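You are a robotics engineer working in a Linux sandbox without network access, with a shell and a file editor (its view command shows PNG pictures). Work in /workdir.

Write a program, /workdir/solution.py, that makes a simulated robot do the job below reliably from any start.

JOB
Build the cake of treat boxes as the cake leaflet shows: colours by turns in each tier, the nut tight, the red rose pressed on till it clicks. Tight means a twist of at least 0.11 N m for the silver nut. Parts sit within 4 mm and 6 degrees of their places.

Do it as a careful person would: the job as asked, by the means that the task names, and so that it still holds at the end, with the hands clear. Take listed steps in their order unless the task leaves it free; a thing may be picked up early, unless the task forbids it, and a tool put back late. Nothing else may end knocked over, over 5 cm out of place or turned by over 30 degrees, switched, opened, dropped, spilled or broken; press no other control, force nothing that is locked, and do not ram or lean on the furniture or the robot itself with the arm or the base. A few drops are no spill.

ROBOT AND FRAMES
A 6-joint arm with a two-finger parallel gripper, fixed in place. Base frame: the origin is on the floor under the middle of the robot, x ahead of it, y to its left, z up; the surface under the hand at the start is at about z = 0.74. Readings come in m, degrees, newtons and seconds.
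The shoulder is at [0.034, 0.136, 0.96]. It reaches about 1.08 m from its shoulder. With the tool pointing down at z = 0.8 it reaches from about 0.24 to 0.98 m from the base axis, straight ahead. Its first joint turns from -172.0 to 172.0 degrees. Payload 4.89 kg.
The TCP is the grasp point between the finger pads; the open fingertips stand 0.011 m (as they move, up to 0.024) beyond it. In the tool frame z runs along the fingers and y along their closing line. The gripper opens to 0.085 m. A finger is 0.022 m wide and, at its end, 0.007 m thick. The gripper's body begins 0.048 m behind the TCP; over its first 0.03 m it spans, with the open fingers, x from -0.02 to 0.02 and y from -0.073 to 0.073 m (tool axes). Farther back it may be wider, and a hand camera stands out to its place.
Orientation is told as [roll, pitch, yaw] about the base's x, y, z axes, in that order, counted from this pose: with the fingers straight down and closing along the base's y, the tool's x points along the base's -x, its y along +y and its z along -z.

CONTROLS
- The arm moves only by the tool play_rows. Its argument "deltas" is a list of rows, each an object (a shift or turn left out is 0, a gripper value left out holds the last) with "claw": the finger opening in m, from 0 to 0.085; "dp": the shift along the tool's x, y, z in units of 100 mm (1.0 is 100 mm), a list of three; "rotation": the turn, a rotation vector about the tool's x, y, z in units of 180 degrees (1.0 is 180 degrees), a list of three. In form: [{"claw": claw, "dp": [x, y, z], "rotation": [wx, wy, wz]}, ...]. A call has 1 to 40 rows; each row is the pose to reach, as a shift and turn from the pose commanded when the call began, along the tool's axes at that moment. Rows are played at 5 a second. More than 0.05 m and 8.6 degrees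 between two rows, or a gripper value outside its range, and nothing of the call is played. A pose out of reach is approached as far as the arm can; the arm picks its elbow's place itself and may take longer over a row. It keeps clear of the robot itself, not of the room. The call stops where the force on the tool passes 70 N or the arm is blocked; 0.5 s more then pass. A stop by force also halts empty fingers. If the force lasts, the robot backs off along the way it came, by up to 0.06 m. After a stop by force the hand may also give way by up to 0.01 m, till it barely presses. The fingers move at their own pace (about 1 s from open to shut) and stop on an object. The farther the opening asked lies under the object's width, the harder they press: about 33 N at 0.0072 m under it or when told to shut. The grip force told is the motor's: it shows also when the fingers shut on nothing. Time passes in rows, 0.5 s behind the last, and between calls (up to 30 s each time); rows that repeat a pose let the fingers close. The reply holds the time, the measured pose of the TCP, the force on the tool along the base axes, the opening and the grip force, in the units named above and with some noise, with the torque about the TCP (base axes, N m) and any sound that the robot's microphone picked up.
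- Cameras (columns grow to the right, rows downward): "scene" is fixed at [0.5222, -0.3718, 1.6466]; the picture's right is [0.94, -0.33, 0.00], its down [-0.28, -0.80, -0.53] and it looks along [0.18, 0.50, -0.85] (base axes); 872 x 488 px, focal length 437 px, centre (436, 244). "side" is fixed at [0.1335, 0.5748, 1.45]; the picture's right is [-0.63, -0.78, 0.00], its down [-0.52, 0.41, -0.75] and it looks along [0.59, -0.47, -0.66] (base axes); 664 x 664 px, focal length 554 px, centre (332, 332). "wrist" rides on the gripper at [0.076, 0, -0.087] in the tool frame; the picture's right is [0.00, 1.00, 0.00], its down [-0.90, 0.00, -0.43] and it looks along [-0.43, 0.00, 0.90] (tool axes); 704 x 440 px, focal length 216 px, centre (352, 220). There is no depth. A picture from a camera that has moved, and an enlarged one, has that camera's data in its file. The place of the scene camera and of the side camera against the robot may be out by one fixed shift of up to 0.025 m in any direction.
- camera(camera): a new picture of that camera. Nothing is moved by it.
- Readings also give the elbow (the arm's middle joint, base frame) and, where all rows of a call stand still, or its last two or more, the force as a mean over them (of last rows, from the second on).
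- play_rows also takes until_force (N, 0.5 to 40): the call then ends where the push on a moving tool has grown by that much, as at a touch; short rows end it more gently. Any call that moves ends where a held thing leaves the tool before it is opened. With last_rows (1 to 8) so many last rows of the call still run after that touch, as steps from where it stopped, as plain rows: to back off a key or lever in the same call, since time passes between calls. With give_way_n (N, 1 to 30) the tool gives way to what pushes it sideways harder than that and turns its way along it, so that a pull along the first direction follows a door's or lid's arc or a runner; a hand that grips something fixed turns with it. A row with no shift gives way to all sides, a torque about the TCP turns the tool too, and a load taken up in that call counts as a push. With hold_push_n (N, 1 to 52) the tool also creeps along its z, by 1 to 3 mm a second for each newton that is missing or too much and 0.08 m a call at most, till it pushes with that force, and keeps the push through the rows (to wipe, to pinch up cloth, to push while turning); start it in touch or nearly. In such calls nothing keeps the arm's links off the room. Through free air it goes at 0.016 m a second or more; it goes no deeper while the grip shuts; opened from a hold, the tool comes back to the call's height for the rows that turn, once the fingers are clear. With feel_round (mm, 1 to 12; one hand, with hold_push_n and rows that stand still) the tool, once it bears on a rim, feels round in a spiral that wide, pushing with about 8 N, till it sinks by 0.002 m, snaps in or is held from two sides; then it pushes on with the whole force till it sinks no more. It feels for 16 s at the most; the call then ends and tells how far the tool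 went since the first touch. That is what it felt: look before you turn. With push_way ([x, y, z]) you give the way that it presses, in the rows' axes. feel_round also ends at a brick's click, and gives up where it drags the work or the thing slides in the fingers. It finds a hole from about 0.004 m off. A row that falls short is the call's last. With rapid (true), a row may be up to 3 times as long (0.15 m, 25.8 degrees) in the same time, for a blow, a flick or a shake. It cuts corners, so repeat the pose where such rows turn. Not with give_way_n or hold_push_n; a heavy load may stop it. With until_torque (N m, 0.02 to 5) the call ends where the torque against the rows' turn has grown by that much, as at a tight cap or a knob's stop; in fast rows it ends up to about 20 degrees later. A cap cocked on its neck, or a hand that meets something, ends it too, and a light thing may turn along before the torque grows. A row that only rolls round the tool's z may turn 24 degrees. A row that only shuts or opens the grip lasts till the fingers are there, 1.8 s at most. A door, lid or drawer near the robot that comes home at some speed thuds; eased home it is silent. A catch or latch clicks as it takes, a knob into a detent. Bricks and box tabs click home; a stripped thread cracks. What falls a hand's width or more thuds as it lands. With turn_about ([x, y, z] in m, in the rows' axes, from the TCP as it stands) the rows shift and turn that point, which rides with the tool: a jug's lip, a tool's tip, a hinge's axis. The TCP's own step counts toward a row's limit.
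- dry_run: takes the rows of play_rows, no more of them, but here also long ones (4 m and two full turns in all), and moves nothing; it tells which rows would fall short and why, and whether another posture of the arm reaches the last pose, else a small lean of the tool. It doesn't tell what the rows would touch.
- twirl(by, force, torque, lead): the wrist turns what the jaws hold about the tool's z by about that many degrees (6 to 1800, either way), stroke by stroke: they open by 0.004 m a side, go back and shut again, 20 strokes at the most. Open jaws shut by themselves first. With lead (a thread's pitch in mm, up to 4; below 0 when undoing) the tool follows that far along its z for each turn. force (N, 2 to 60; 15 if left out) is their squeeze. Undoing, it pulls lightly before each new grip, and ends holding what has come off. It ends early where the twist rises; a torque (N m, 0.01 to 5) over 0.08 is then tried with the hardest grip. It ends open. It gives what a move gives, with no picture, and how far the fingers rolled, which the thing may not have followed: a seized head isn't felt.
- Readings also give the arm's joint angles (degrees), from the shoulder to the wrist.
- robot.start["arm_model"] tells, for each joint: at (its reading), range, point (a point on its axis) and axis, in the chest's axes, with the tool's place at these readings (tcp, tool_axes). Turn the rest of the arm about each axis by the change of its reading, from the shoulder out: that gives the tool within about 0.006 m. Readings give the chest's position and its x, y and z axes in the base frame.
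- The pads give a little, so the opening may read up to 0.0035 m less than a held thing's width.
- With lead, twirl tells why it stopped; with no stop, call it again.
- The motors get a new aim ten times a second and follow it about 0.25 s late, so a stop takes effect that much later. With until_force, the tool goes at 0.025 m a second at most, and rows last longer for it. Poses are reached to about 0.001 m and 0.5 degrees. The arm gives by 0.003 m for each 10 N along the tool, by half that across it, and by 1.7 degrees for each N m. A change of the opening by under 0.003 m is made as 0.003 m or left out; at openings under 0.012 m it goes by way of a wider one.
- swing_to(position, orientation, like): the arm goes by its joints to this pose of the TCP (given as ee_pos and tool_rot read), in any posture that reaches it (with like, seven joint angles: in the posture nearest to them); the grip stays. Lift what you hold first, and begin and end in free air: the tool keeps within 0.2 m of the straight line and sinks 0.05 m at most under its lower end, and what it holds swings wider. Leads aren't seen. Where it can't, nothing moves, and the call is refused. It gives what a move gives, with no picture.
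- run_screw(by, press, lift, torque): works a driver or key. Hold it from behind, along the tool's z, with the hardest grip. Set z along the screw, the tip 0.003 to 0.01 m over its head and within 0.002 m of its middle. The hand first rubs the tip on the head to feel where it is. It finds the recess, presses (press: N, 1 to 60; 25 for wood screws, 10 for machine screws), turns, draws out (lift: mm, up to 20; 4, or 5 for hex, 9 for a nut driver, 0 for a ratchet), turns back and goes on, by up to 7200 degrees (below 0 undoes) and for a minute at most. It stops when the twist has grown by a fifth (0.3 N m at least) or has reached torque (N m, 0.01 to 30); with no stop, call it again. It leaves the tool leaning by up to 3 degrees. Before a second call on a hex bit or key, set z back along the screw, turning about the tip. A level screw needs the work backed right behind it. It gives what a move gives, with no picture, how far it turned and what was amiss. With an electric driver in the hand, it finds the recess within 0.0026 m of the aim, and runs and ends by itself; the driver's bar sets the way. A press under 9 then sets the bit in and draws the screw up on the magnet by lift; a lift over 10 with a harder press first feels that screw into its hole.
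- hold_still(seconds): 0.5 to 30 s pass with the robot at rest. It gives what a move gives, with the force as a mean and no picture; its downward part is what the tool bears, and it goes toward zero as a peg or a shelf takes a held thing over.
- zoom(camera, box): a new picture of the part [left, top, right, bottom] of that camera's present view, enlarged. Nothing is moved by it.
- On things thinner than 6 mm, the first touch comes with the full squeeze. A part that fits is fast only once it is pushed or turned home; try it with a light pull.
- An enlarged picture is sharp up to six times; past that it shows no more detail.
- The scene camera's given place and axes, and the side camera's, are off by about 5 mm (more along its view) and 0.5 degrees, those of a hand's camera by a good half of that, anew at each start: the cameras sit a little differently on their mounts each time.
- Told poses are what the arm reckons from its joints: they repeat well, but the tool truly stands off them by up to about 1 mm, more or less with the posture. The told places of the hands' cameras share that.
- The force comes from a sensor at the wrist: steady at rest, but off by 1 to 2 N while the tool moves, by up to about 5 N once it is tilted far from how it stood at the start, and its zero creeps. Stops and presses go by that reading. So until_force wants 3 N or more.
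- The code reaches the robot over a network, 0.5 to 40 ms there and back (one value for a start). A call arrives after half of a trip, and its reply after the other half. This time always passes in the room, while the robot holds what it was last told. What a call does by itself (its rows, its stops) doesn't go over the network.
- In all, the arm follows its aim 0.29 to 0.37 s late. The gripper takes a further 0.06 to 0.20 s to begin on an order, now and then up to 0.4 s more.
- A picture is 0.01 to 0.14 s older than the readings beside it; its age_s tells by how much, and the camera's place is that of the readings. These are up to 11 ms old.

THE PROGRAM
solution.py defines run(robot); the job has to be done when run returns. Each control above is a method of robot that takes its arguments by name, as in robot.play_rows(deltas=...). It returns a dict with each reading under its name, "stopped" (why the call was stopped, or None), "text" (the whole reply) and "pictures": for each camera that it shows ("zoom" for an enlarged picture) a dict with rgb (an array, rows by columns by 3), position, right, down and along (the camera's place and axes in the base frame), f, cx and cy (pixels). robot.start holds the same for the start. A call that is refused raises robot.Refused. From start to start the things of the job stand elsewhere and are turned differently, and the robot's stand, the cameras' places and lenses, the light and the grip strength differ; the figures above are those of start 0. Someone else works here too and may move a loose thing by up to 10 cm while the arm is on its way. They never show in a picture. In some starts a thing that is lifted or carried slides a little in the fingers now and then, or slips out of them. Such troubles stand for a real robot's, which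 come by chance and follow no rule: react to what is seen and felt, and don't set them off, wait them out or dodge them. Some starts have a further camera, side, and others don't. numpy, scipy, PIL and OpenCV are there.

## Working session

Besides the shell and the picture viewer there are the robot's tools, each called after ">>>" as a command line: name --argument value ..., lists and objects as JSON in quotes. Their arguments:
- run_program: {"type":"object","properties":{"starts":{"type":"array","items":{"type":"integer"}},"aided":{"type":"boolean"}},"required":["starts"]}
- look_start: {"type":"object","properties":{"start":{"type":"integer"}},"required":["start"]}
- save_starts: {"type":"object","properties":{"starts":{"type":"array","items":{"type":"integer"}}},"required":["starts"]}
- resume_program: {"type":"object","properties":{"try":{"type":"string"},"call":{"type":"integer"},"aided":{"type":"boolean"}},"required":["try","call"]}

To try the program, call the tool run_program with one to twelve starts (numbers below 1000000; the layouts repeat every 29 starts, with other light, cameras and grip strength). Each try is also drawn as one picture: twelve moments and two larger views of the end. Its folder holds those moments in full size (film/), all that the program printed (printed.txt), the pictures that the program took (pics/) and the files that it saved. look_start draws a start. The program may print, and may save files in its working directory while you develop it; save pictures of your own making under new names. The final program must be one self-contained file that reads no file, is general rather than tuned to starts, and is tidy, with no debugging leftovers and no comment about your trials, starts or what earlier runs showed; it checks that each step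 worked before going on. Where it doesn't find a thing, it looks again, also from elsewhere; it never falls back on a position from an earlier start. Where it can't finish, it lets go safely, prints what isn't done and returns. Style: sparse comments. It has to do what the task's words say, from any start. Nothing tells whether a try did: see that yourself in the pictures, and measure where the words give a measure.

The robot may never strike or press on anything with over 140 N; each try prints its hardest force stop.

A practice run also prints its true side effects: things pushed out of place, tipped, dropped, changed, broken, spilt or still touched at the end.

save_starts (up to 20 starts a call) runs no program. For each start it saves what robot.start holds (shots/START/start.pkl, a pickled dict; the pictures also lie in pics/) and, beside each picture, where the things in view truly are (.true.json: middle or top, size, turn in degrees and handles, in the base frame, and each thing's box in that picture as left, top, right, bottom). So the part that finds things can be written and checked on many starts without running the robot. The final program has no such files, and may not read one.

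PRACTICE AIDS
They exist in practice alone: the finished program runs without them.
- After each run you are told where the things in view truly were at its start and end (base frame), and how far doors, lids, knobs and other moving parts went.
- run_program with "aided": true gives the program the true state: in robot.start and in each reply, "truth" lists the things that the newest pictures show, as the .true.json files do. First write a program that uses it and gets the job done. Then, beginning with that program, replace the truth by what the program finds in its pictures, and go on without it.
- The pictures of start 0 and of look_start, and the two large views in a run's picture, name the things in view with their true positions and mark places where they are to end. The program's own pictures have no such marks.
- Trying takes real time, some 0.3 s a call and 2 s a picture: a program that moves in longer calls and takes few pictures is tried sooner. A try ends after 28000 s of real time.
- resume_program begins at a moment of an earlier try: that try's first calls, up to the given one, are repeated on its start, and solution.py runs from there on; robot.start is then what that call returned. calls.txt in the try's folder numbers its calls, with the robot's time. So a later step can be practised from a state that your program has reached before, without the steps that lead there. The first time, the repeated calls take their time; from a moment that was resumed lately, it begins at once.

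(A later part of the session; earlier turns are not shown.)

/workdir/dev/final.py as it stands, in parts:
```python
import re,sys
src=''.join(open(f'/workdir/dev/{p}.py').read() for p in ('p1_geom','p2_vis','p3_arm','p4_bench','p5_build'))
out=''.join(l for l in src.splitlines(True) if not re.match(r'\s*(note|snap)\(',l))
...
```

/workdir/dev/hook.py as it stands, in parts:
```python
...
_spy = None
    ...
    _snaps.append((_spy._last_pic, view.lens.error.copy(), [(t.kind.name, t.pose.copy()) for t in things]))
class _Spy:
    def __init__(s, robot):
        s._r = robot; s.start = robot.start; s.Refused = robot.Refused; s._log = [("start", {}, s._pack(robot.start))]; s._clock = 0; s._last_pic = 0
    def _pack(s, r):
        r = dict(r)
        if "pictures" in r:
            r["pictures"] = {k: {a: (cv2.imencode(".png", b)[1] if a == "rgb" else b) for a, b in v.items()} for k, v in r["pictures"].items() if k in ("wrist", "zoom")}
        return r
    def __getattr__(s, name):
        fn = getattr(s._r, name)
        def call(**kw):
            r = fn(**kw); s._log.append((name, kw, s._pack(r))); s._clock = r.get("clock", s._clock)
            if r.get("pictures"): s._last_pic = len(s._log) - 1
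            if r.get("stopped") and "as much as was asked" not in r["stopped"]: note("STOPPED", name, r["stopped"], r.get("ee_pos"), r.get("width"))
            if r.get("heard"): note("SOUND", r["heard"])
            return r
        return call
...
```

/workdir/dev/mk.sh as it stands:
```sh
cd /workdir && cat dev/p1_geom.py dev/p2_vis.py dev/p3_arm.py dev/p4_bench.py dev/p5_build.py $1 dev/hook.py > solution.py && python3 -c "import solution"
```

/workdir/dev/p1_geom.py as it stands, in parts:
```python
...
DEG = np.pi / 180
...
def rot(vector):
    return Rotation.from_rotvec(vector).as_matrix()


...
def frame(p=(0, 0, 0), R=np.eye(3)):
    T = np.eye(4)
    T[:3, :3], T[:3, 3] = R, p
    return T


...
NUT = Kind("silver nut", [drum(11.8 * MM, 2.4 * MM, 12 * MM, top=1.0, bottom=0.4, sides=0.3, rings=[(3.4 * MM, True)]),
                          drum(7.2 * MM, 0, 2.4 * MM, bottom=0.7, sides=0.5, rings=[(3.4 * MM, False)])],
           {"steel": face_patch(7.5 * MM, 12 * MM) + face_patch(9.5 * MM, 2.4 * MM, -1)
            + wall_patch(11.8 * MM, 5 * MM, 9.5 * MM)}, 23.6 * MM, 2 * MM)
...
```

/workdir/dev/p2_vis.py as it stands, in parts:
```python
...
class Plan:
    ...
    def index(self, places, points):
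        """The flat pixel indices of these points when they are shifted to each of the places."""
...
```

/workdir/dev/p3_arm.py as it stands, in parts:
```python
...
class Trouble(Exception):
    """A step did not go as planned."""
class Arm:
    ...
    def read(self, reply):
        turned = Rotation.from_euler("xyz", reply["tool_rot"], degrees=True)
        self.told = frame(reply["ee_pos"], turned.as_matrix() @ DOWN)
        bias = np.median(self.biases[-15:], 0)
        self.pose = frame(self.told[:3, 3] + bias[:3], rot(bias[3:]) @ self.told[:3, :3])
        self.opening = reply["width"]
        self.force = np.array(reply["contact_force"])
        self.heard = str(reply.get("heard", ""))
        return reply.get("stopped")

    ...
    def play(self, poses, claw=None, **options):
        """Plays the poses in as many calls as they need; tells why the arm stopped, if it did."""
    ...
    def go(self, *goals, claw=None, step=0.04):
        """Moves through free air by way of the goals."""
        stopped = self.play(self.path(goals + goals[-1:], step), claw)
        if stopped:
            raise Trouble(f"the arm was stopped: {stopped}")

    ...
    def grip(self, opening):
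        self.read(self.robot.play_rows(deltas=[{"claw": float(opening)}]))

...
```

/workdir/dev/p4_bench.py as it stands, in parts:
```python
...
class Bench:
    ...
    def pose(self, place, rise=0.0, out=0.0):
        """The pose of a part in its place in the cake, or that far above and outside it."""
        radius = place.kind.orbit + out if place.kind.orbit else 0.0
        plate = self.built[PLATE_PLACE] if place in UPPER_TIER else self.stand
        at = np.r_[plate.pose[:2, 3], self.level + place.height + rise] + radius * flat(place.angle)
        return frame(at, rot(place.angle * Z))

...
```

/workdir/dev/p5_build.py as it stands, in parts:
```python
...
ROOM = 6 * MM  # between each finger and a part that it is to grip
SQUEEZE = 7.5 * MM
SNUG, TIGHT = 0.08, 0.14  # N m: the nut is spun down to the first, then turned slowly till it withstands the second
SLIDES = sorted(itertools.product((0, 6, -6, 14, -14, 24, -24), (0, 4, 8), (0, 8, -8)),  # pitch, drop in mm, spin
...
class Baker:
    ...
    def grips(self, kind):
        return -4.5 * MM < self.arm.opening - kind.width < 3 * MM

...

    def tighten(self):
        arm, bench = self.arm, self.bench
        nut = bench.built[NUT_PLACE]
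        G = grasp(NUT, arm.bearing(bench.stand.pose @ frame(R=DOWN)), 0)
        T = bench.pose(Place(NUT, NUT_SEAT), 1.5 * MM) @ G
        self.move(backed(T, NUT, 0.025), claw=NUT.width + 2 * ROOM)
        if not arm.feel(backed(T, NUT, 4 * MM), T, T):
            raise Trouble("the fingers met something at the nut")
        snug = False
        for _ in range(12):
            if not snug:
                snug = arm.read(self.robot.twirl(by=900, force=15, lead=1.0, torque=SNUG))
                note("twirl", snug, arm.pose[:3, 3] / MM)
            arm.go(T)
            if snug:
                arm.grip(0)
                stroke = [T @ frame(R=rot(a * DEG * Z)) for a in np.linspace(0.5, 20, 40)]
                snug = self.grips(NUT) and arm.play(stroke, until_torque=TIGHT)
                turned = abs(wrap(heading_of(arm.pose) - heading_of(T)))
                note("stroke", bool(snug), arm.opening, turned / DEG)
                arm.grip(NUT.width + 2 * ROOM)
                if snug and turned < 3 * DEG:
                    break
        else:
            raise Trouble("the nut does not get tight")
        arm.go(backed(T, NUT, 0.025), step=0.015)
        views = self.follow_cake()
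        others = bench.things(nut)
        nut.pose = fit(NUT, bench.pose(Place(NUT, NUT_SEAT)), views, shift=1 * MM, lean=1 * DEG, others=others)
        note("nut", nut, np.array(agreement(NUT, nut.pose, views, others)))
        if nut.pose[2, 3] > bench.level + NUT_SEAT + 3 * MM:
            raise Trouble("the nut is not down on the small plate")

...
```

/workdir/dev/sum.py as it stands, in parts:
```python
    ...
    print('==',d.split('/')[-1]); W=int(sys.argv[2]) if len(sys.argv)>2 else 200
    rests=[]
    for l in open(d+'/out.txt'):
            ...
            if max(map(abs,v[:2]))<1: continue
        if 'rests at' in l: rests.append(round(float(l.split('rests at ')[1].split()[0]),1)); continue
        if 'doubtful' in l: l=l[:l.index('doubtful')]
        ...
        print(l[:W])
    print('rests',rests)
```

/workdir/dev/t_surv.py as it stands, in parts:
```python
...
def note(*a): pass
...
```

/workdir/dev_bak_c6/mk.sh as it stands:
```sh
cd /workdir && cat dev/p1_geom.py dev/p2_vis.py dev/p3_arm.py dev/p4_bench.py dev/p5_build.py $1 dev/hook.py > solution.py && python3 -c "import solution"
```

```bash
cd /workdir && python3 - <<'EOF'
def edit(name, pairs):
    p=f'/workdir/dev/{name}.py'; s=open(p).read()
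    for a,b in pairs:
        assert s.count(a)==1,(name,a,s.count(a))
        s=s.replace(a,b)
    open(p,'w').write(s)
edit('p3_arm',[('''        self.force = np.array(reply["contact_force"])
''','''        self.force = np.array(reply["contact_force"])
        self.twist = reply["moment"][2]
''')])
s=open('/workdir/dev/p5_build.py').read()
old=s[s.index('        snug = False\n'):s.index('        else:\n            raise Trouble("the nut does not get tight")')]
edit('p5_build',[(old,'''        for _ in range(10):
            snug = arm.read(self.robot.twirl(by=900, force=15, lead=1.0, torque=SNUG))
            note("twirl", snug, arm.pose[:3, 3] / MM)
            arm.go(T, T)
            if snug and self.wring(T):
                break
'''),
('''    def tighten(self):''','''    def wring(self, T):
        """Turns the nut on in short steps, reading the twist after each; tells whether it is then tight."""
        arm, idle, borne = self.arm, self.arm.twist, 0
        arm.grip(0)
        for angle in np.arange(4, 65, 4) * DEG:
            if borne == 3 or not self.grips(NUT) or arm.play([T @ frame(R=rot(angle * Z))]):
                break
            borne += arm.twist - idle > TIGHT
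            note("twist %.0f %.2f idle %.2f" % (angle / DEG, arm.twist - idle, idle))
        arm.grip(NUT.width + 2 * ROOM)
        arm.go(T)
        return borne == 3

    def tighten(self):'''),
('''# N m: the nut is spun down to the first, then turned slowly till it withstands the second''','''# N m: the nut is spun down to the first, then turned on till it bears the second'''),
])
EOF
grep -n "arm.force\|self.force" dev/p[345]_{arm,bench,build}.py 2>/dev/null | grep -v "note("; sed -n '/def wring/,/def press_rose/p' dev/p5_build.py
```

```text
dev/p3_arm.py:42:        self.force = np.array(reply["contact_force"])
    def wring(self, T):
        """Turns the nut on in short steps, reading the twist after each; tells whether it is then tight."""
        arm, idle, borne = self.arm, self.arm.twist, 0
        arm.grip(0)
        for angle in np.arange(4, 65, 4) * DEG:
            if borne == 3 or not self.grips(NUT) or arm.play([T @ frame(R=rot(angle * Z))]):
                break
            borne += arm.twist - idle > TIGHT
            note("twist %.0f %.2f idle %.2f" % (angle / DEG, arm.twist - idle, idle))
        arm.grip(NUT.width + 2 * ROOM)
        arm.go(T)
        return borne == 3

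    def tighten(self):
        arm, bench = self.arm, self.bench
        nut = bench.built[NUT_PLACE]
        G = grasp(NUT, arm.bearing(bench.stand.pose @ frame(R=DOWN)), 0)
        T = bench.pose(Place(NUT, NUT_SEAT), 1.5 * MM) @ G
        self.move(backed(T, NUT, 0.025), claw=NUT.width + 2 * ROOM)
        if not arm.feel(backed(T, NUT, 4 * MM), T, T):
            raise Trouble("the fingers met something at the nut")
        for _ in range(10):
            snug = arm.read(self.robot.twirl(by=900, force=15, lead=1.0, torque=SNUG))
            note("twirl", snug, arm.pose[:3, 3] / MM)
            arm.go(T, T)
            if snug and self.wring(T):
                break
        else:
            raise Trouble("the nut does not get tight")
        arm.go(backed(T, NUT, 0.025), step=0.015)
        views = self.follow_cake()
        others = bench.things(nut)
        nut.pose = fit(NUT, bench.pose(Place(NUT, NUT_SEAT)), views, shift=1 * MM, lean=1 * DEG, others=others)
        note("nut", nut, np.array(agreement(NUT, nut.pose, views, others)))
        if nut.pose[2, 3] > bench.level + NUT_SEAT + 3 * MM:
            raise Trouble("the nut is not down on the small plate")

    def press_rose(self):
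```

```bash
cd /workdir && python3 - <<'EOF'
def edit(name, pairs):
    p=f'/workdir/dev/{name}.py'; s=open(p).read()
    for a,b in pairs:
        assert s.count(a)==1,(name,a,s.count(a))
        s=s.replace(a,b)
    open(p,'w').write(s)
edit('p3_arm',[('''        self.force = np.array(reply["contact_force"])
''','')])
edit('hook',[('class _Spy:','''Arm.force = property(lambda s: np.array([r for n, k, r in _spy._log if "contact_force" in r][-1]["contact_force"]))
class _Spy:''')])
s=open('/workdir/dev/p5_build.py').read()
old=s[s.index('    def wring(self, T):'):s.index('    def tighten(self):')]
edit('p5_build',[(old,'''    def wring(self):
        """Turns the nut on in short steps, reading the twist after each; tells whether it is then tight."""
        arm, start, idle, borne = self.arm, self.arm.pose, self.arm.twist, 0
        arm.grip(0)
        for _ in range(20):
            if borne == 3 or not self.grips(NUT) or arm.play([arm.pose @ frame(R=rot(4 * DEG * Z))]):
                break
            borne += arm.twist - idle > TIGHT
            note("twist %.2f idle %.2f" % (arm.twist - idle, idle))
        arm.grip(NUT.width + 2 * ROOM)
        arm.go(start)
        return borne == 3

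'''),('snug and self.wring(T)','snug and self.wring()'),('            arm.go(T, T)\n','            arm.go(T)\n')])
edit('sum',[("        if 'rests at' in l:","        if ' twist ' in l and 'idle' in l: tw.append(l.split()[3]); continue\n        if ' collar ' in l: continue\n        if 'rests at' in l:"),("    rests=[]","    rests=[]; tw=[]"),("print('rests',rests)","print('rests',rests,'twists',*tw)")])
EOF
sh dev/mk.sh
```

```text
(no output)
```

>>> run_program --starts '[71,68,74,75,76,77,87,90]'

```text
start 71: the program ran to its end; ended at 991 s after 426 calls; force stops 0; side effects: none; picture: runs/029_start71/film.png
truly, at the start (base frame, m): cake column middle [0.563, 0.319, 0.749], turned 88.0 degrees; small cake plate middle [0.897, -0.244, 0.775], turned 111.0 degrees; large blue wedge box middle [0.878, 0.193, 0.777], turned -173.0 degrees; large pink wedge box middle [0.774, 0.191, 0.777], turned 171.0 degrees; large blue wedge box middle [0.61, 0.19, 0.777], turned -48.0 degrees; large pink wedge box middle [0.904, 0.284, 0.777], turned -1.0 degrees; large blue wedge box middle [0.774, 0.285, 0.777], turned -170.0 degrees; large pink wedge box middle [0.663, 0.308, 0.777], turned 35.0 degrees; large blue wedge box middle [0.878, 0.375, 0.777], turned 171.0 degrees; large pink wedge box middle [0.774, 0.376, 0.777], turned -177.0 degrees; small green wedge box middle [0.74, -0.135, 0.772], turned -173.0 degrees; small cream wedge box middle [0.74, -0.224, 0.772], turned 171.0 degrees; small green wedge box middle [0.74, -0.311, 0.772], turned -177.0 degrees; small cream wedge box middle [0.669, -0.166, 0.772], turned 2.0 degrees; small green wedge box middle [0.571, -0.221, 0.769], turned -147.0 degrees; small cream wedge box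 middle [0.677, -0.326, 0.772], turned 176.0 degrees
truly, at the end (base frame, m): cake column middle [0.797, 0.03, 0.797], turned 75.0 degrees; small cake plate middle [0.797, 0.031, 0.844], turned 125.0 degrees; large blue wedge box middle [0.797, 0.076, 0.803], turned 90.0 degrees; large pink wedge box middle [0.829, 0.063, 0.803], turned 45.0 degrees; large blue wedge box middle [0.751, 0.03, 0.803], turned 180.0 degrees; large pink wedge box middle [0.765, -0.002, 0.803], turned -136.0 degrees; large blue wedge box middle [0.797, -0.015, 0.803], turned -90.0 degrees; large pink wedge box middle [0.764, 0.062, 0.803], turned 135.0 degrees; large blue wedge box middle [0.843, 0.031, 0.803], turned 1.0 degrees; large pink wedge box middle [0.829, -0.002, 0.803], turned -45.0 degrees; small green wedge box middle [0.823, 0.047, 0.844], turned 30.0 degrees; small cream wedge box middle [0.771, 0.015, 0.844], turned -150.0 degrees; small green wedge box middle [0.77, 0.046, 0.844], turned 149.0 degrees; small cream wedge box middle [0.796, 0.061, 0.844], turned 90.0 degrees; small green wedge box middle [0.797, 0.0, 0.844], turned -90.0 degrees; small cream wedge box middle [0.824, 0.015, 0.844], turned -31.0 degrees

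start 68: the program ran to its end; ended at 898 s after 383 calls; force stops 0; side effects: none; picture: runs/029_start68/film.png
truly, at the start (base frame, m): cake column middle [0.649, 0.113, 0.771], turned 15.0 degrees; small cake plate middle [0.874, -0.257, 0.775], turned 53.0 degrees; large blue wedge box middle [0.878, 0.193, 0.777], turned -173.0 degrees; large pink wedge box middle [0.778, 0.188, 0.777], turned 59.0 degrees; large blue wedge box middle [0.674, 0.247, 0.777], turned 180.0 degrees; large pink wedge box middle [0.878, 0.284, 0.777], turned 176.0 degrees; large blue wedge box middle [0.774, 0.286, 0.777], turned -170.0 degrees; large pink wedge box middle [0.657, 0.339, 0.777], turned -82.0 degrees; large blue wedge box middle [0.878, 0.375, 0.777], turned 171.0 degrees; large pink wedge box middle [0.774, 0.377, 0.777], turned -177.0 degrees; small green wedge box middle [0.74, -0.134, 0.772], turned -173.0 degrees; small cream wedge box middle [0.751, -0.229, 0.772], turned -80.0 degrees; small green wedge box middle [0.726, -0.305, 0.772], turned -110.0 degrees; small cream wedge box middle [0.648, -0.076, 0.772], turned -24.0 degrees; small green wedge box middle [0.585, -0.181, 0.772], turned -7.0 degrees; small cream wedge box middle [0.589, -0.292, 0.772], turned -79.0 degrees
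truly, at the end (base frame, m): cake column middle [0.797, 0.03, 0.797], turned 5.0 degrees; small cake plate middle [0.797, 0.03, 0.844], turned 70.0 degrees; large blue wedge box middle [0.797, 0.076, 0.803], turned 90.0 degrees; large pink wedge box middle [0.829, 0.063, 0.803], turned 45.0 degrees; large blue wedge box middle [0.751, 0.03, 0.803], turned 180.0 degrees; large pink wedge box middle [0.765, 0.063, 0.803], turned 135.0 degrees; large blue wedge box middle [0.797, -0.016, 0.803], turned -90.0 degrees; large pink wedge box middle [0.765, -0.002, 0.803], turned -135.0 degrees; large blue wedge box middle [0.843, 0.03, 0.803], turned 0.0 degrees; large pink wedge box middle [0.829, -0.002, 0.803], turned -45.0 degrees; small green wedge box middle [0.824, 0.046, 0.844], turned 30.0 degrees; small cream wedge box middle [0.77, 0.015, 0.844], turned -150.0 degrees; small green wedge box middle [0.797, -0.001, 0.844], turned -90.0 degrees; small cream wedge box middle [0.797, 0.061, 0.844], turned 89.0 degrees; small green wedge box middle [0.77, 0.046, 0.844], turned 150.0 degrees; small cream wedge box middle [0.824, 0.014, 0.844], turned -31.0 degrees

start 74: the program ran to its end; ended at 876 s after 385 calls; force stops 0; side effects: none; picture: runs/029_start74/film.png
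truly, at the start (base frame, m): cake column middle [0.544, 0.142, 0.771], turned -90.0 degrees; small cake plate middle [0.784, -0.146, 0.775], turned 7.0 degrees; large blue wedge box middle [0.824, 0.25, 0.777], turned 168.0 degrees; large pink wedge box middle [0.674, 0.241, 0.777], turned 171.0 degrees; large blue wedge box middle [0.527, 0.218, 0.777], turned -30.0 degrees; large pink wedge box middle [0.778, 0.334, 0.777], turned 176.0 degrees; large blue wedge box middle [0.674, 0.336, 0.777], turned -170.0 degrees; large pink wedge box middle [0.57, 0.335, 0.777], turned -173.0 degrees; large blue wedge box middle [0.789, 0.435, 0.777], turned -11.0 degrees; large pink wedge box middle [0.59, 0.42, 0.777], turned 5.0 degrees; small green wedge box middle [0.581, -0.075, 0.772], turned -27.0 degrees; small cream wedge box middle [0.608, -0.172, 0.772], turned 160.0 degrees; small green wedge box middle [0.666, -0.268, 0.772], turned -168.0 degrees; small cream wedge box middle [0.487, -0.019, 0.772], turned 51.0 degrees; small green wedge box middle [0.508, -0.119, 0.772], turned 77.0 degrees; small cream wedge box middle [0.555, -0.26, 0.772], turned -173.0 degrees
truly, at the end (base frame, m): cake column middle [0.697, 0.081, 0.797], turned -32.0 degrees; small cake plate middle [0.697, 0.08, 0.844], turned 14.0 degrees; large blue wedge box middle [0.697, 0.127, 0.803], turned 90.0 degrees; large pink wedge box middle [0.729, 0.113, 0.803], turned 45.0 degrees; large blue wedge box middle [0.651, 0.081, 0.803], turned -180.0 degrees; large pink wedge box middle [0.664, 0.048, 0.803], turned -135.0 degrees; large blue wedge box middle [0.696, 0.035, 0.803], turned -90.0 degrees; large pink wedge box middle [0.664, 0.113, 0.803], turned 135.0 degrees;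 large blue wedge box middle [0.743, 0.081, 0.803], turned 0.0 degrees; large pink wedge box middle [0.728, 0.048, 0.803], turned -45.0 degrees; small green wedge box middle [0.723, 0.095, 0.844], turned 30.0 degrees; small cream wedge box middle [0.67, 0.064, 0.844], turned -150.0 degrees; small green wedge box middle [0.697, 0.049, 0.844], turned -90.0 degrees; small cream wedge box middle [0.697, 0.11, 0.844], turned 90.0 degrees; small green wedge box middle [0.67, 0.095, 0.844], turned 151.0 degrees; small cream wedge box middle [0.723, 0.065, 0.844], turned -30.0 degrees

start 75: the program ran to its end; ended at 909 s after 387 calls; force stops 0; side effects: none; picture: runs/029_start75/film.png
truly, at the start (base frame, m): cake column middle [0.494, 0.403, 0.771], turned 153.0 degrees; small cake plate middle [0.785, -0.082, 0.775], turned -176.0 degrees; large blue wedge box middle [0.798, 0.278, 0.777], turned 32.0 degrees; large pink wedge box middle [0.674, 0.291, 0.777], turned 171.0 degrees; large blue wedge box middle [0.541, 0.281, 0.777], turned 153.0 degrees; large pink wedge box middle [0.778, 0.383, 0.777], turned 176.0 degrees; large blue wedge box middle [0.674, 0.385, 0.777], turned -170.0 degrees; large pink wedge box middle [0.57, 0.385, 0.777], turned -173.0 degrees; large blue wedge box middle [0.783, 0.49, 0.777], turned -31.0 degrees; large pink wedge box middle [0.674, 0.476, 0.777], turned -177.0 degrees; small green wedge box middle [0.646, -0.03, 0.772], turned 120.0 degrees; small cream wedge box middle [0.677, -0.109, 0.772], turned 21.0 degrees; small green wedge box middle [0.675, -0.224, 0.772], turned -49.0 degrees; small cream wedge box middle [0.555, -0.035, 0.772], turned 176.0 degrees; small green wedge box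 middle [0.475, -0.084, 0.769], turned -112.0 degrees; small cream wedge box middle [0.517, -0.195, 0.772], turned -56.0 degrees
truly, at the end (base frame, m): cake column middle [0.697, 0.13, 0.797], turned 127.0 degrees; small cake plate middle [0.697, 0.129, 0.844], turned -159.0 degrees; large blue wedge box middle [0.697, 0.176, 0.803], turned 90.0 degrees; large pink wedge box middle [0.729, 0.163, 0.803], turned 45.0 degrees; large blue wedge box middle [0.651, 0.13, 0.803], turned 180.0 degrees; large pink wedge box middle [0.664, 0.098, 0.803], turned -135.0 degrees; large blue wedge box middle [0.697, 0.084, 0.803], turned -91.0 degrees; large pink wedge box middle [0.664, 0.162, 0.803], turned 135.0 degrees; large blue wedge box middle [0.742, 0.129, 0.803], turned 1.0 degrees; large pink wedge box middle [0.73, 0.097, 0.803], turned -45.0 degrees; small green wedge box middle [0.724, 0.145, 0.844], turned 30.0 degrees; small cream wedge box middle [0.67, 0.113, 0.844], turned -150.0 degrees; small green wedge box middle [0.67, 0.144, 0.844], turned 150.0 degrees; small cream wedge box middle [0.696, 0.161, 0.844], turned 90.0 degrees; small green wedge box middle [0.697, 0.098, 0.844], turned -90.0 degrees; small cream wedge box middle [0.724, 0.113, 0.844], turned -31.0 degrees

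start 76: the program ran to its end; ended at 875 s after 377 calls; force stops 0; side effects: none; picture: runs/029_start76/film.png
truly, at the start (base frame, m): cake column middle [0.495, 0.151, 0.771], turned 74.0 degrees; small cake plate middle [0.79, -0.201, 0.775], turned 71.0 degrees; large blue wedge box middle [0.778, 0.243, 0.777], turned -173.0 degrees; large pink wedge box middle [0.674, 0.241, 0.777], turned 171.0 degrees; large blue wedge box middle [0.546, 0.253, 0.777], turned -23.0 degrees; large pink wedge box middle [0.778, 0.333, 0.777], turned 176.0 degrees; large blue wedge box middle [0.674, 0.335, 0.777], turned -170.0 degrees; large pink wedge box middle [0.555, 0.377, 0.777], turned -128.0 degrees; large blue wedge box middle [0.778, 0.425, 0.777], turned 171.0 degrees; large pink wedge box middle [0.681, 0.424, 0.777], turned -95.0 degrees; small green wedge box middle [0.64, -0.085, 0.772], turned -173.0 degrees; small cream wedge box middle [0.64, -0.174, 0.772], turned 171.0 degrees; small green wedge box middle [0.64, -0.261, 0.772], turned -177.0 degrees; small cream wedge box middle [0.518, -0.07, 0.772], turned -4.0 degrees; small green wedge box middle [0.513, -0.174, 0.772], turned -58.0 degrees; small cream wedge box middle [0.497, -0.258, 0.772], turned -126.0 degrees
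truly, at the end (base frame, m): cake column middle [0.697, 0.081, 0.797], turned 63.0 degrees; small cake plate middle [0.698, 0.08, 0.844], turned 93.0 degrees; large blue wedge box middle [0.697, 0.126, 0.803], turned 90.0 degrees; large pink wedge box middle [0.729, 0.113, 0.803], turned 45.0 degrees; large blue wedge box middle [0.651, 0.081, 0.803], turned 180.0 degrees; large pink wedge box middle [0.665, 0.114, 0.803], turned 134.0 degrees; large blue wedge box middle [0.697, 0.035, 0.803], turned -90.0 degrees; large pink wedge box middle [0.665, 0.048, 0.803], turned -135.0 degrees; large blue wedge box middle [0.743, 0.081, 0.803], turned 1.0 degrees; large pink wedge box middle [0.729, 0.049, 0.803], turned -45.0 degrees; small green wedge box middle [0.725, 0.097, 0.844], turned 30.0 degrees; small cream wedge box middle [0.671, 0.064, 0.844], turned -150.0 degrees; small green wedge box middle [0.698, 0.049, 0.844], turned -90.0 degrees; small cream wedge box middle [0.698, 0.111, 0.844], turned 90.0 degrees; small green wedge box middle [0.671, 0.095, 0.844], turned 149.0 degrees; small cream wedge box middle [0.725, 0.065, 0.844], turned -30.0 degrees

start 77: the program ran to its end; ended at 854 s after 384 calls; force stops 0; side effects: none; picture: runs/029_start77/film.png
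truly, at the start (base frame, m): cake column middle [0.49, 0.231, 0.771], turned 172.0 degrees; small cake plate middle [0.722, -0.137, 0.775], turned 101.0 degrees; large blue wedge box middle [0.728, 0.293, 0.777], turned -173.0 degrees; large pink wedge box middle [0.624, 0.291, 0.777], turned 171.0 degrees; large blue wedge box middle [0.458, 0.332, 0.777], turned -34.0 degrees; large pink wedge box middle [0.728, 0.384, 0.777], turned 176.0 degrees; large blue wedge box middle [0.624, 0.386, 0.777], turned -170.0 degrees; large pink wedge box middle [0.471, 0.447, 0.777], turned -145.0 degrees; large blue wedge box middle [0.775, 0.479, 0.777], turned -133.0 degrees; large pink wedge box middle [0.624, 0.477, 0.777], turned -177.0 degrees; small green wedge box middle [0.639, -0.007, 0.772], turned 157.0 degrees; small cream wedge box middle [0.59, -0.123, 0.772], turned 171.0 degrees; small green wedge box middle [0.613, -0.215, 0.772], turned -168.0 degrees; small cream wedge box middle [0.541, -0.035, 0.772], turned 51.0 degrees; small green wedge box middle [0.448, -0.104, 0.772], turned 113.0 degrees; small cream wedge box middle [0.466, -0.191, 0.772], turned -133.0 degrees
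truly, at the end (base frame, m): cake column middle [0.647, 0.13, 0.797], turned 165.0 degrees; small cake plate middle [0.647, 0.13, 0.844], turned 134.0 degrees; large blue wedge box middle [0.647, 0.175, 0.803], turned 89.0 degrees; large pink wedge box middle [0.679, 0.162, 0.803], turned 45.0 degrees; large blue wedge box middle [0.601, 0.13, 0.803], turned 179.0 degrees; large pink wedge box middle [0.614, 0.163, 0.803], turned 135.0 degrees; large blue wedge box middle [0.647, 0.084, 0.803], turned -90.0 degrees; large pink wedge box middle [0.614, 0.098, 0.803], turned -135.0 degrees; large blue wedge box middle [0.692, 0.13, 0.803], turned 1.0 degrees; large pink wedge box middle [0.679, 0.097, 0.803], turned -45.0 degrees; small green wedge box middle [0.674, 0.145, 0.844], turned 30.0 degrees; small cream wedge box middle [0.621, 0.115, 0.844], turned -150.0 degrees; small green wedge box middle [0.647, 0.099, 0.844], turned -90.0 degrees; small cream wedge box middle [0.648, 0.16, 0.844], turned 90.0 degrees; small green wedge box middle [0.621, 0.145, 0.844], turned 150.0 degrees; small cream wedge box middle [0.674, 0.115, 0.844], turned -30.0 degrees

start 87: the program ran to its end; ended at 874 s after 389 calls; force stops 0; side effects: none; picture: runs/029_start87/film.png
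truly, at the start (base frame, m): cake column middle [0.586, 0.489, 0.771], turned 150.0 degrees; small cake plate middle [0.832, -0.075, 0.775], turned -81.0 degrees; large blue wedge box middle [0.828, 0.293, 0.777], turned -173.0 degrees; large pink wedge box middle [0.724, 0.291, 0.777], turned 171.0 degrees; large blue wedge box middle [0.62, 0.293, 0.777], turned -177.0 degrees; large pink wedge box middle [0.828, 0.384, 0.777], turned 176.0 degrees; large blue wedge box middle [0.724, 0.386, 0.777], turned -170.0 degrees; large pink wedge box middle [0.577, 0.396, 0.777], turned 31.0 degrees; large blue wedge box middle [0.828, 0.475, 0.777], turned 171.0 degrees; large pink wedge box middle [0.724, 0.477, 0.777], turned -177.0 degrees; small green wedge box middle [0.69, -0.034, 0.772], turned -173.0 degrees; small cream wedge box middle [0.671, -0.106, 0.772], turned 163.0 degrees; small green wedge box middle [0.721, -0.211, 0.772], turned 83.0 degrees; small cream wedge box middle [0.583, -0.039, 0.772], turned 118.0 degrees; small green wedge box middle [0.543, -0.157, 0.772], turned 63.0 degrees; small cream wedge box middle [0.647, -0.226, 0.772], turned -61.0 degrees
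truly, at the end (base frame, m): cake column middle [0.746, 0.131, 0.797], turned 109.0 degrees; small cake plate middle [0.746, 0.131, 0.844], turned -83.0 degrees; large blue wedge box middle [0.755, 0.176, 0.803], turned 78.0 degrees; large pink wedge box middle [0.785, 0.157, 0.803], turned 33.0 degrees; large blue wedge box middle [0.701, 0.139, 0.803], turned 169.0 degrees; large pink wedge box middle [0.721, 0.168, 0.803], turned 123.0 degrees; large blue wedge box middle [0.738, 0.086, 0.803], turned -102.0 degrees; large pink wedge box middle [0.708, 0.106, 0.803], turned -146.0 degrees; large blue wedge box middle [0.791, 0.123, 0.803], turned -11.0 degrees; large pink wedge box middle [0.772, 0.092, 0.803], turned -56.0 degrees; small green wedge box middle [0.776, 0.142, 0.844], turned 19.0 degrees; small cream wedge box middle [0.716, 0.121, 0.844], turned -162.0 degrees; small green wedge box middle [0.74, 0.101, 0.844], turned -101.0 degrees; small cream wedge box middle [0.752, 0.162, 0.844], turned 78.0 degrees; small green wedge box middle [0.722, 0.151, 0.844], turned 138.0 degrees; small cream wedge box middle [0.77, 0.11, 0.844], turned -42.0 degrees

start 90: the program ran to its end; ended at 903 s after 390 calls; force stops 0; side effects: none; picture: runs/029_start90/film.png
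truly, at the start (base frame, m): cake column middle [0.457, 0.164, 0.771], turned 131.0 degrees; small cake plate middle [0.717, -0.112, 0.775], turned 60.0 degrees; large blue wedge box middle [0.728, 0.243, 0.777], turned -173.0 degrees; large pink wedge box middle [0.624, 0.241, 0.777], turned 171.0 degrees; large blue wedge box middle [0.52, 0.242, 0.777], turned -177.0 degrees; large pink wedge box middle [0.786, 0.334, 0.777], turned 90.0 degrees; large blue wedge box middle [0.624, 0.335, 0.777], turned -170.0 degrees; large pink wedge box middle [0.468, 0.367, 0.777], turned -59.0 degrees; large blue wedge box middle [0.765, 0.43, 0.777], turned 163.0 degrees; large pink wedge box middle [0.624, 0.426, 0.777], turned -177.0 degrees; small green wedge box middle [0.578, -0.093, 0.772], turned -114.0 degrees; small cream wedge box middle [0.59, -0.174, 0.772], turned 171.0 degrees; small green wedge box middle [0.608, -0.269, 0.772], turned 26.0 degrees; small cream wedge box middle [0.46, -0.08, 0.772], turned -93.0 degrees; small green wedge box middle [0.491, -0.168, 0.772], turned 123.0 degrees; small cream wedge box middle [0.517, -0.266, 0.772], turned -51.0 degrees
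truly, at the end (base frame, m): cake column middle [0.647, 0.08, 0.797], turned 60.0 degrees; small cake plate middle [0.647, 0.08, 0.844], turned 80.0 degrees; large blue wedge box middle [0.647, 0.126, 0.803], turned 90.0 degrees; large pink wedge box middle [0.68, 0.113, 0.803], turned 45.0 degrees; large blue wedge box middle [0.647, 0.034, 0.803], turned -90.0 degrees; large pink wedge box middle [0.614, 0.048, 0.803], turned -135.0 degrees; large blue wedge box middle [0.601, 0.08, 0.803], turned 180.0 degrees; large pink wedge box middle [0.615, 0.112, 0.803], turned 135.0 degrees; large blue wedge box middle [0.693, 0.08, 0.803], turned 0.0 degrees; large pink wedge box middle [0.679, 0.047, 0.803], turned -45.0 degrees; small green wedge box middle [0.674, 0.096, 0.844], turned 30.0 degrees; small cream wedge box middle [0.62, 0.065, 0.844], turned -150.0 degrees; small green wedge box middle [0.647, 0.049, 0.844], turned -90.0 degrees; small cream wedge box middle [0.647, 0.111, 0.844], turned 90.0 degrees; small green wedge box middle [0.62, 0.095, 0.844], turned 150.0 degrees; small cream wedge box middle [0.674, 0.064, 0.844], turned -31.0 degrees
```

```bash
cd /workdir && python3 dev/sum.py 029 150 | cut -c1-170 | head -150
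```

```text
== 029_start68
[64 148s] spot False 0.14 [<large blue box [876.7 201.6 774.5] yaw -2 tilt 90 s 0.14>
[364 859s] nut <silver nut [797.9  31.6 868. ] yaw -1 tilt 0 s 0.90> [0.86 1.02]
[380 891s] pressed 20 snap [ 0.4  0.  -1.3] [ 1.  -1.3  1.9]
The cake is built.
[383 898s] end, cpu 73
rests [26.2, 68.5, 125.1, 136.2] twists 0.13 0.14 0.16 0.22 0.19
== 029_start71
[26 73s] spot True 0.94 [<column [541.1 320.6 747.4] yaw 87 tilt 89 s 0.94>
[30 84s] gripped False 0.0176 [0.3 1.9 1.5] lean 31
[32 86s] set aside <column [617.4 343.4 749.2] yaw -90 tilt 0 s 1.00>
[134 279s] gripped False 0.0168 [-0.1  0.4  0.7] lean 15
[136 281s] set aside <large pink box [877.4 243.4 749.2] yaw 0 tilt 0 s 1.00>
[214 420s] check 360 <large blue box [865.5  31.7 775.2] yaw 1 tilt 0 s 0.89> misfit 2.2
[283 558s] inspect [0.15 0.04 0.15] [-0.13 -0.64 -5.87] 0.85
[311 602s] spot True 0.80 [<small green box [ 572.6 -221.8  743.5] yaw -150 tilt 22 s 0.80>
[391 918s] nut <silver nut [796.5  30.5 867.5] yaw -0 tilt 0 s 0.86> [0.84 1.02]
[395 927s] spot True 0.93 [<red rose [575.4  47.8 753. ] yaw 176 tilt 88 s 0.93>
[399 939s] gripped False 0.0304 [0.8 0.6 1.3] lean 28
[401 941s] set aside <red rose [617.4  63.4 749.2] yaw -120 tilt 0 s 1.00>
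[423 984s] pressed 20 snap [-0.5 -0.1 -1.4] [0.6 0.2 3.2]
The cake is built.
[426 990s] end, cpu 141
rests [25.3, 67.8, 124.5, 136.9] twists 0.08 0.10 0.12 0.15 0.22 0.16
== 029_start74
[122 245s] inspect [0.7  0.75 0.13] [ 1.53 -1.09 -4.21] 0.92
[179 348s] down 2.0 [-0.5  0.6  0. ]
[259 500s] inspect [0.68 0.15 0.66] [ 0.35 -1.85  6.23] 0.9
[366 838s] nut <silver nut [697.5  80.1 867.7] yaw 0 tilt 0 s 0.89> [0.86 1.02]
[382 870s] pressed 20 snap [ 0.5  0.  -1.4] [-0.5 -0.1  1. ]
The cake is built.
[385 876s] end, cpu 69
rests [25.4, 67.9, 124.7, 136.1] twists 0.09 0.10 0.12 0.14 0.18 0.20 0.24
== 029_start75
[188 365s] spot False 0.08 [<small plate [784.7 -82.6 747.5] yaw 78 tilt 0 s 0.35>
[190 368s] spot False 0.26 [<small plate [776.9 -54.2 749.4] yaw -1 tilt 0 s 0.26>
[192 372s] spot True 0.24 [<small plate [769.5 -44.2 782.9] yaw 18 tilt 47 s 0.26>
[249 482s] check 90 <small cream box [696.3 169.9 821.1] yaw 90 tilt 0 s 0.76> misfit 2.5
[290 556s] spot True 0.89 [<small green box [477.5 -92.1 746.5] yaw -113 tilt 17 s 0.89>
[368 870s] nut <silver nut [696.8 129.2 867.5] yaw -1 tilt 0 s 0.88> [0.87 1.02]
[384 902s] pressed 20 snap [-0.2 -0.5 -4.2] [-1.6 -1.5 16.2]
The cake is built.
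[387 909s] end, cpu 133
rests [25.3, 67.8, 124.5, 136.5] twists 0.11 0.15 0.16 0.18
== 029_start76
[316 603s] check 30 <small green box [731.5 101.9 820.4] yaw 30 tilt 0 s 0.88> misfit 2.0
[358 840s] nut <silver nut [697.1  81.5 867.4] yaw 0 tilt 0 s 0.84> [0.72 1.02]
[374 869s] pressed 20 snap [-0.3  0.4 -1.9] [-1.  -0.1  0.1]
The cake is built.
[377 875s] end, cpu 74
rests [24.9, 67.6, 124.3, 137.7] twists 0.12 0.12 0.15 0.18 0.24
== 029_start77
[189 364s] spot False 0.10 [<small plate [ 721.2 -137.4  747.2] yaw 118 tilt 0 s 0.39>
[191 366s] spot False 0.11 [<small plate [ 721.2 -138.6  749.4] yaw 119 tilt 0 s 0.11>
[365 818s] nut <silver nut [646.4 129.5 867.2] yaw 1 tilt 0 s 0.87> [0.87 1.02]
[381 847s] pressed 20 snap [ 0.2  0.3 -1.5] [-0.3  0.4  1.3]
The cake is built.
[384 854s] end, cpu 79
rests [25.1, 67.8, 124.1, 136.4] twists 0.11 0.13 0.18 0.08 0.14 0.17 0.21
== 029_start87
[297 552s] spot False 0.00 [<small cream box [ 651.6 -232.7  750.1] yaw -61 tilt 0 s 0.27>
[299 555s] spot False 0.00 [<small cream box [ 650.7 -233.1  750. ] yaw -62 tilt 0 s 0.00>
[370 838s] nut <silver nut [746.6 131.6 868.9] yaw 1 tilt 0 s 0.86> [0.76 1.02]
[386 866s] pressed 20 snap [-0.4  0.1 -1.4] [-3.8  0.7  3.1]
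The cake is built.
[389 874s] end, cpu 74
rests [25.6, 68.0, 124.4, 138.8] twists 0.09 0.11 0.12 0.14 0.12 0.09 0.20 0.18 0.14 0.21
== 029_start90
[100 213s] spot False 0.01 [<large blue box [498.6 241.5 748.9] yaw -177 tilt 0 s 0.32>
[136 274s] spot False 0.00 [<large blue box [498.9 242.1 749.1] yaw -178 tilt 0 s 0.00>
[371 866s] nut <silver nut [647.7  80.5 867. ] yaw -0 tilt 0 s 0.89> [0.87 1.02]
[387 897s] pressed 20 snap [ 0.3 -0.1 -1.5] [ 0.2 -0.7  0.3]
The cake is built.
[390 903s] end, cpu 73
rests [25.3, 67.9, 124.4, 136.1] twists 0.07 0.05 0.10 0.13 0.20 0.19 0.26
```

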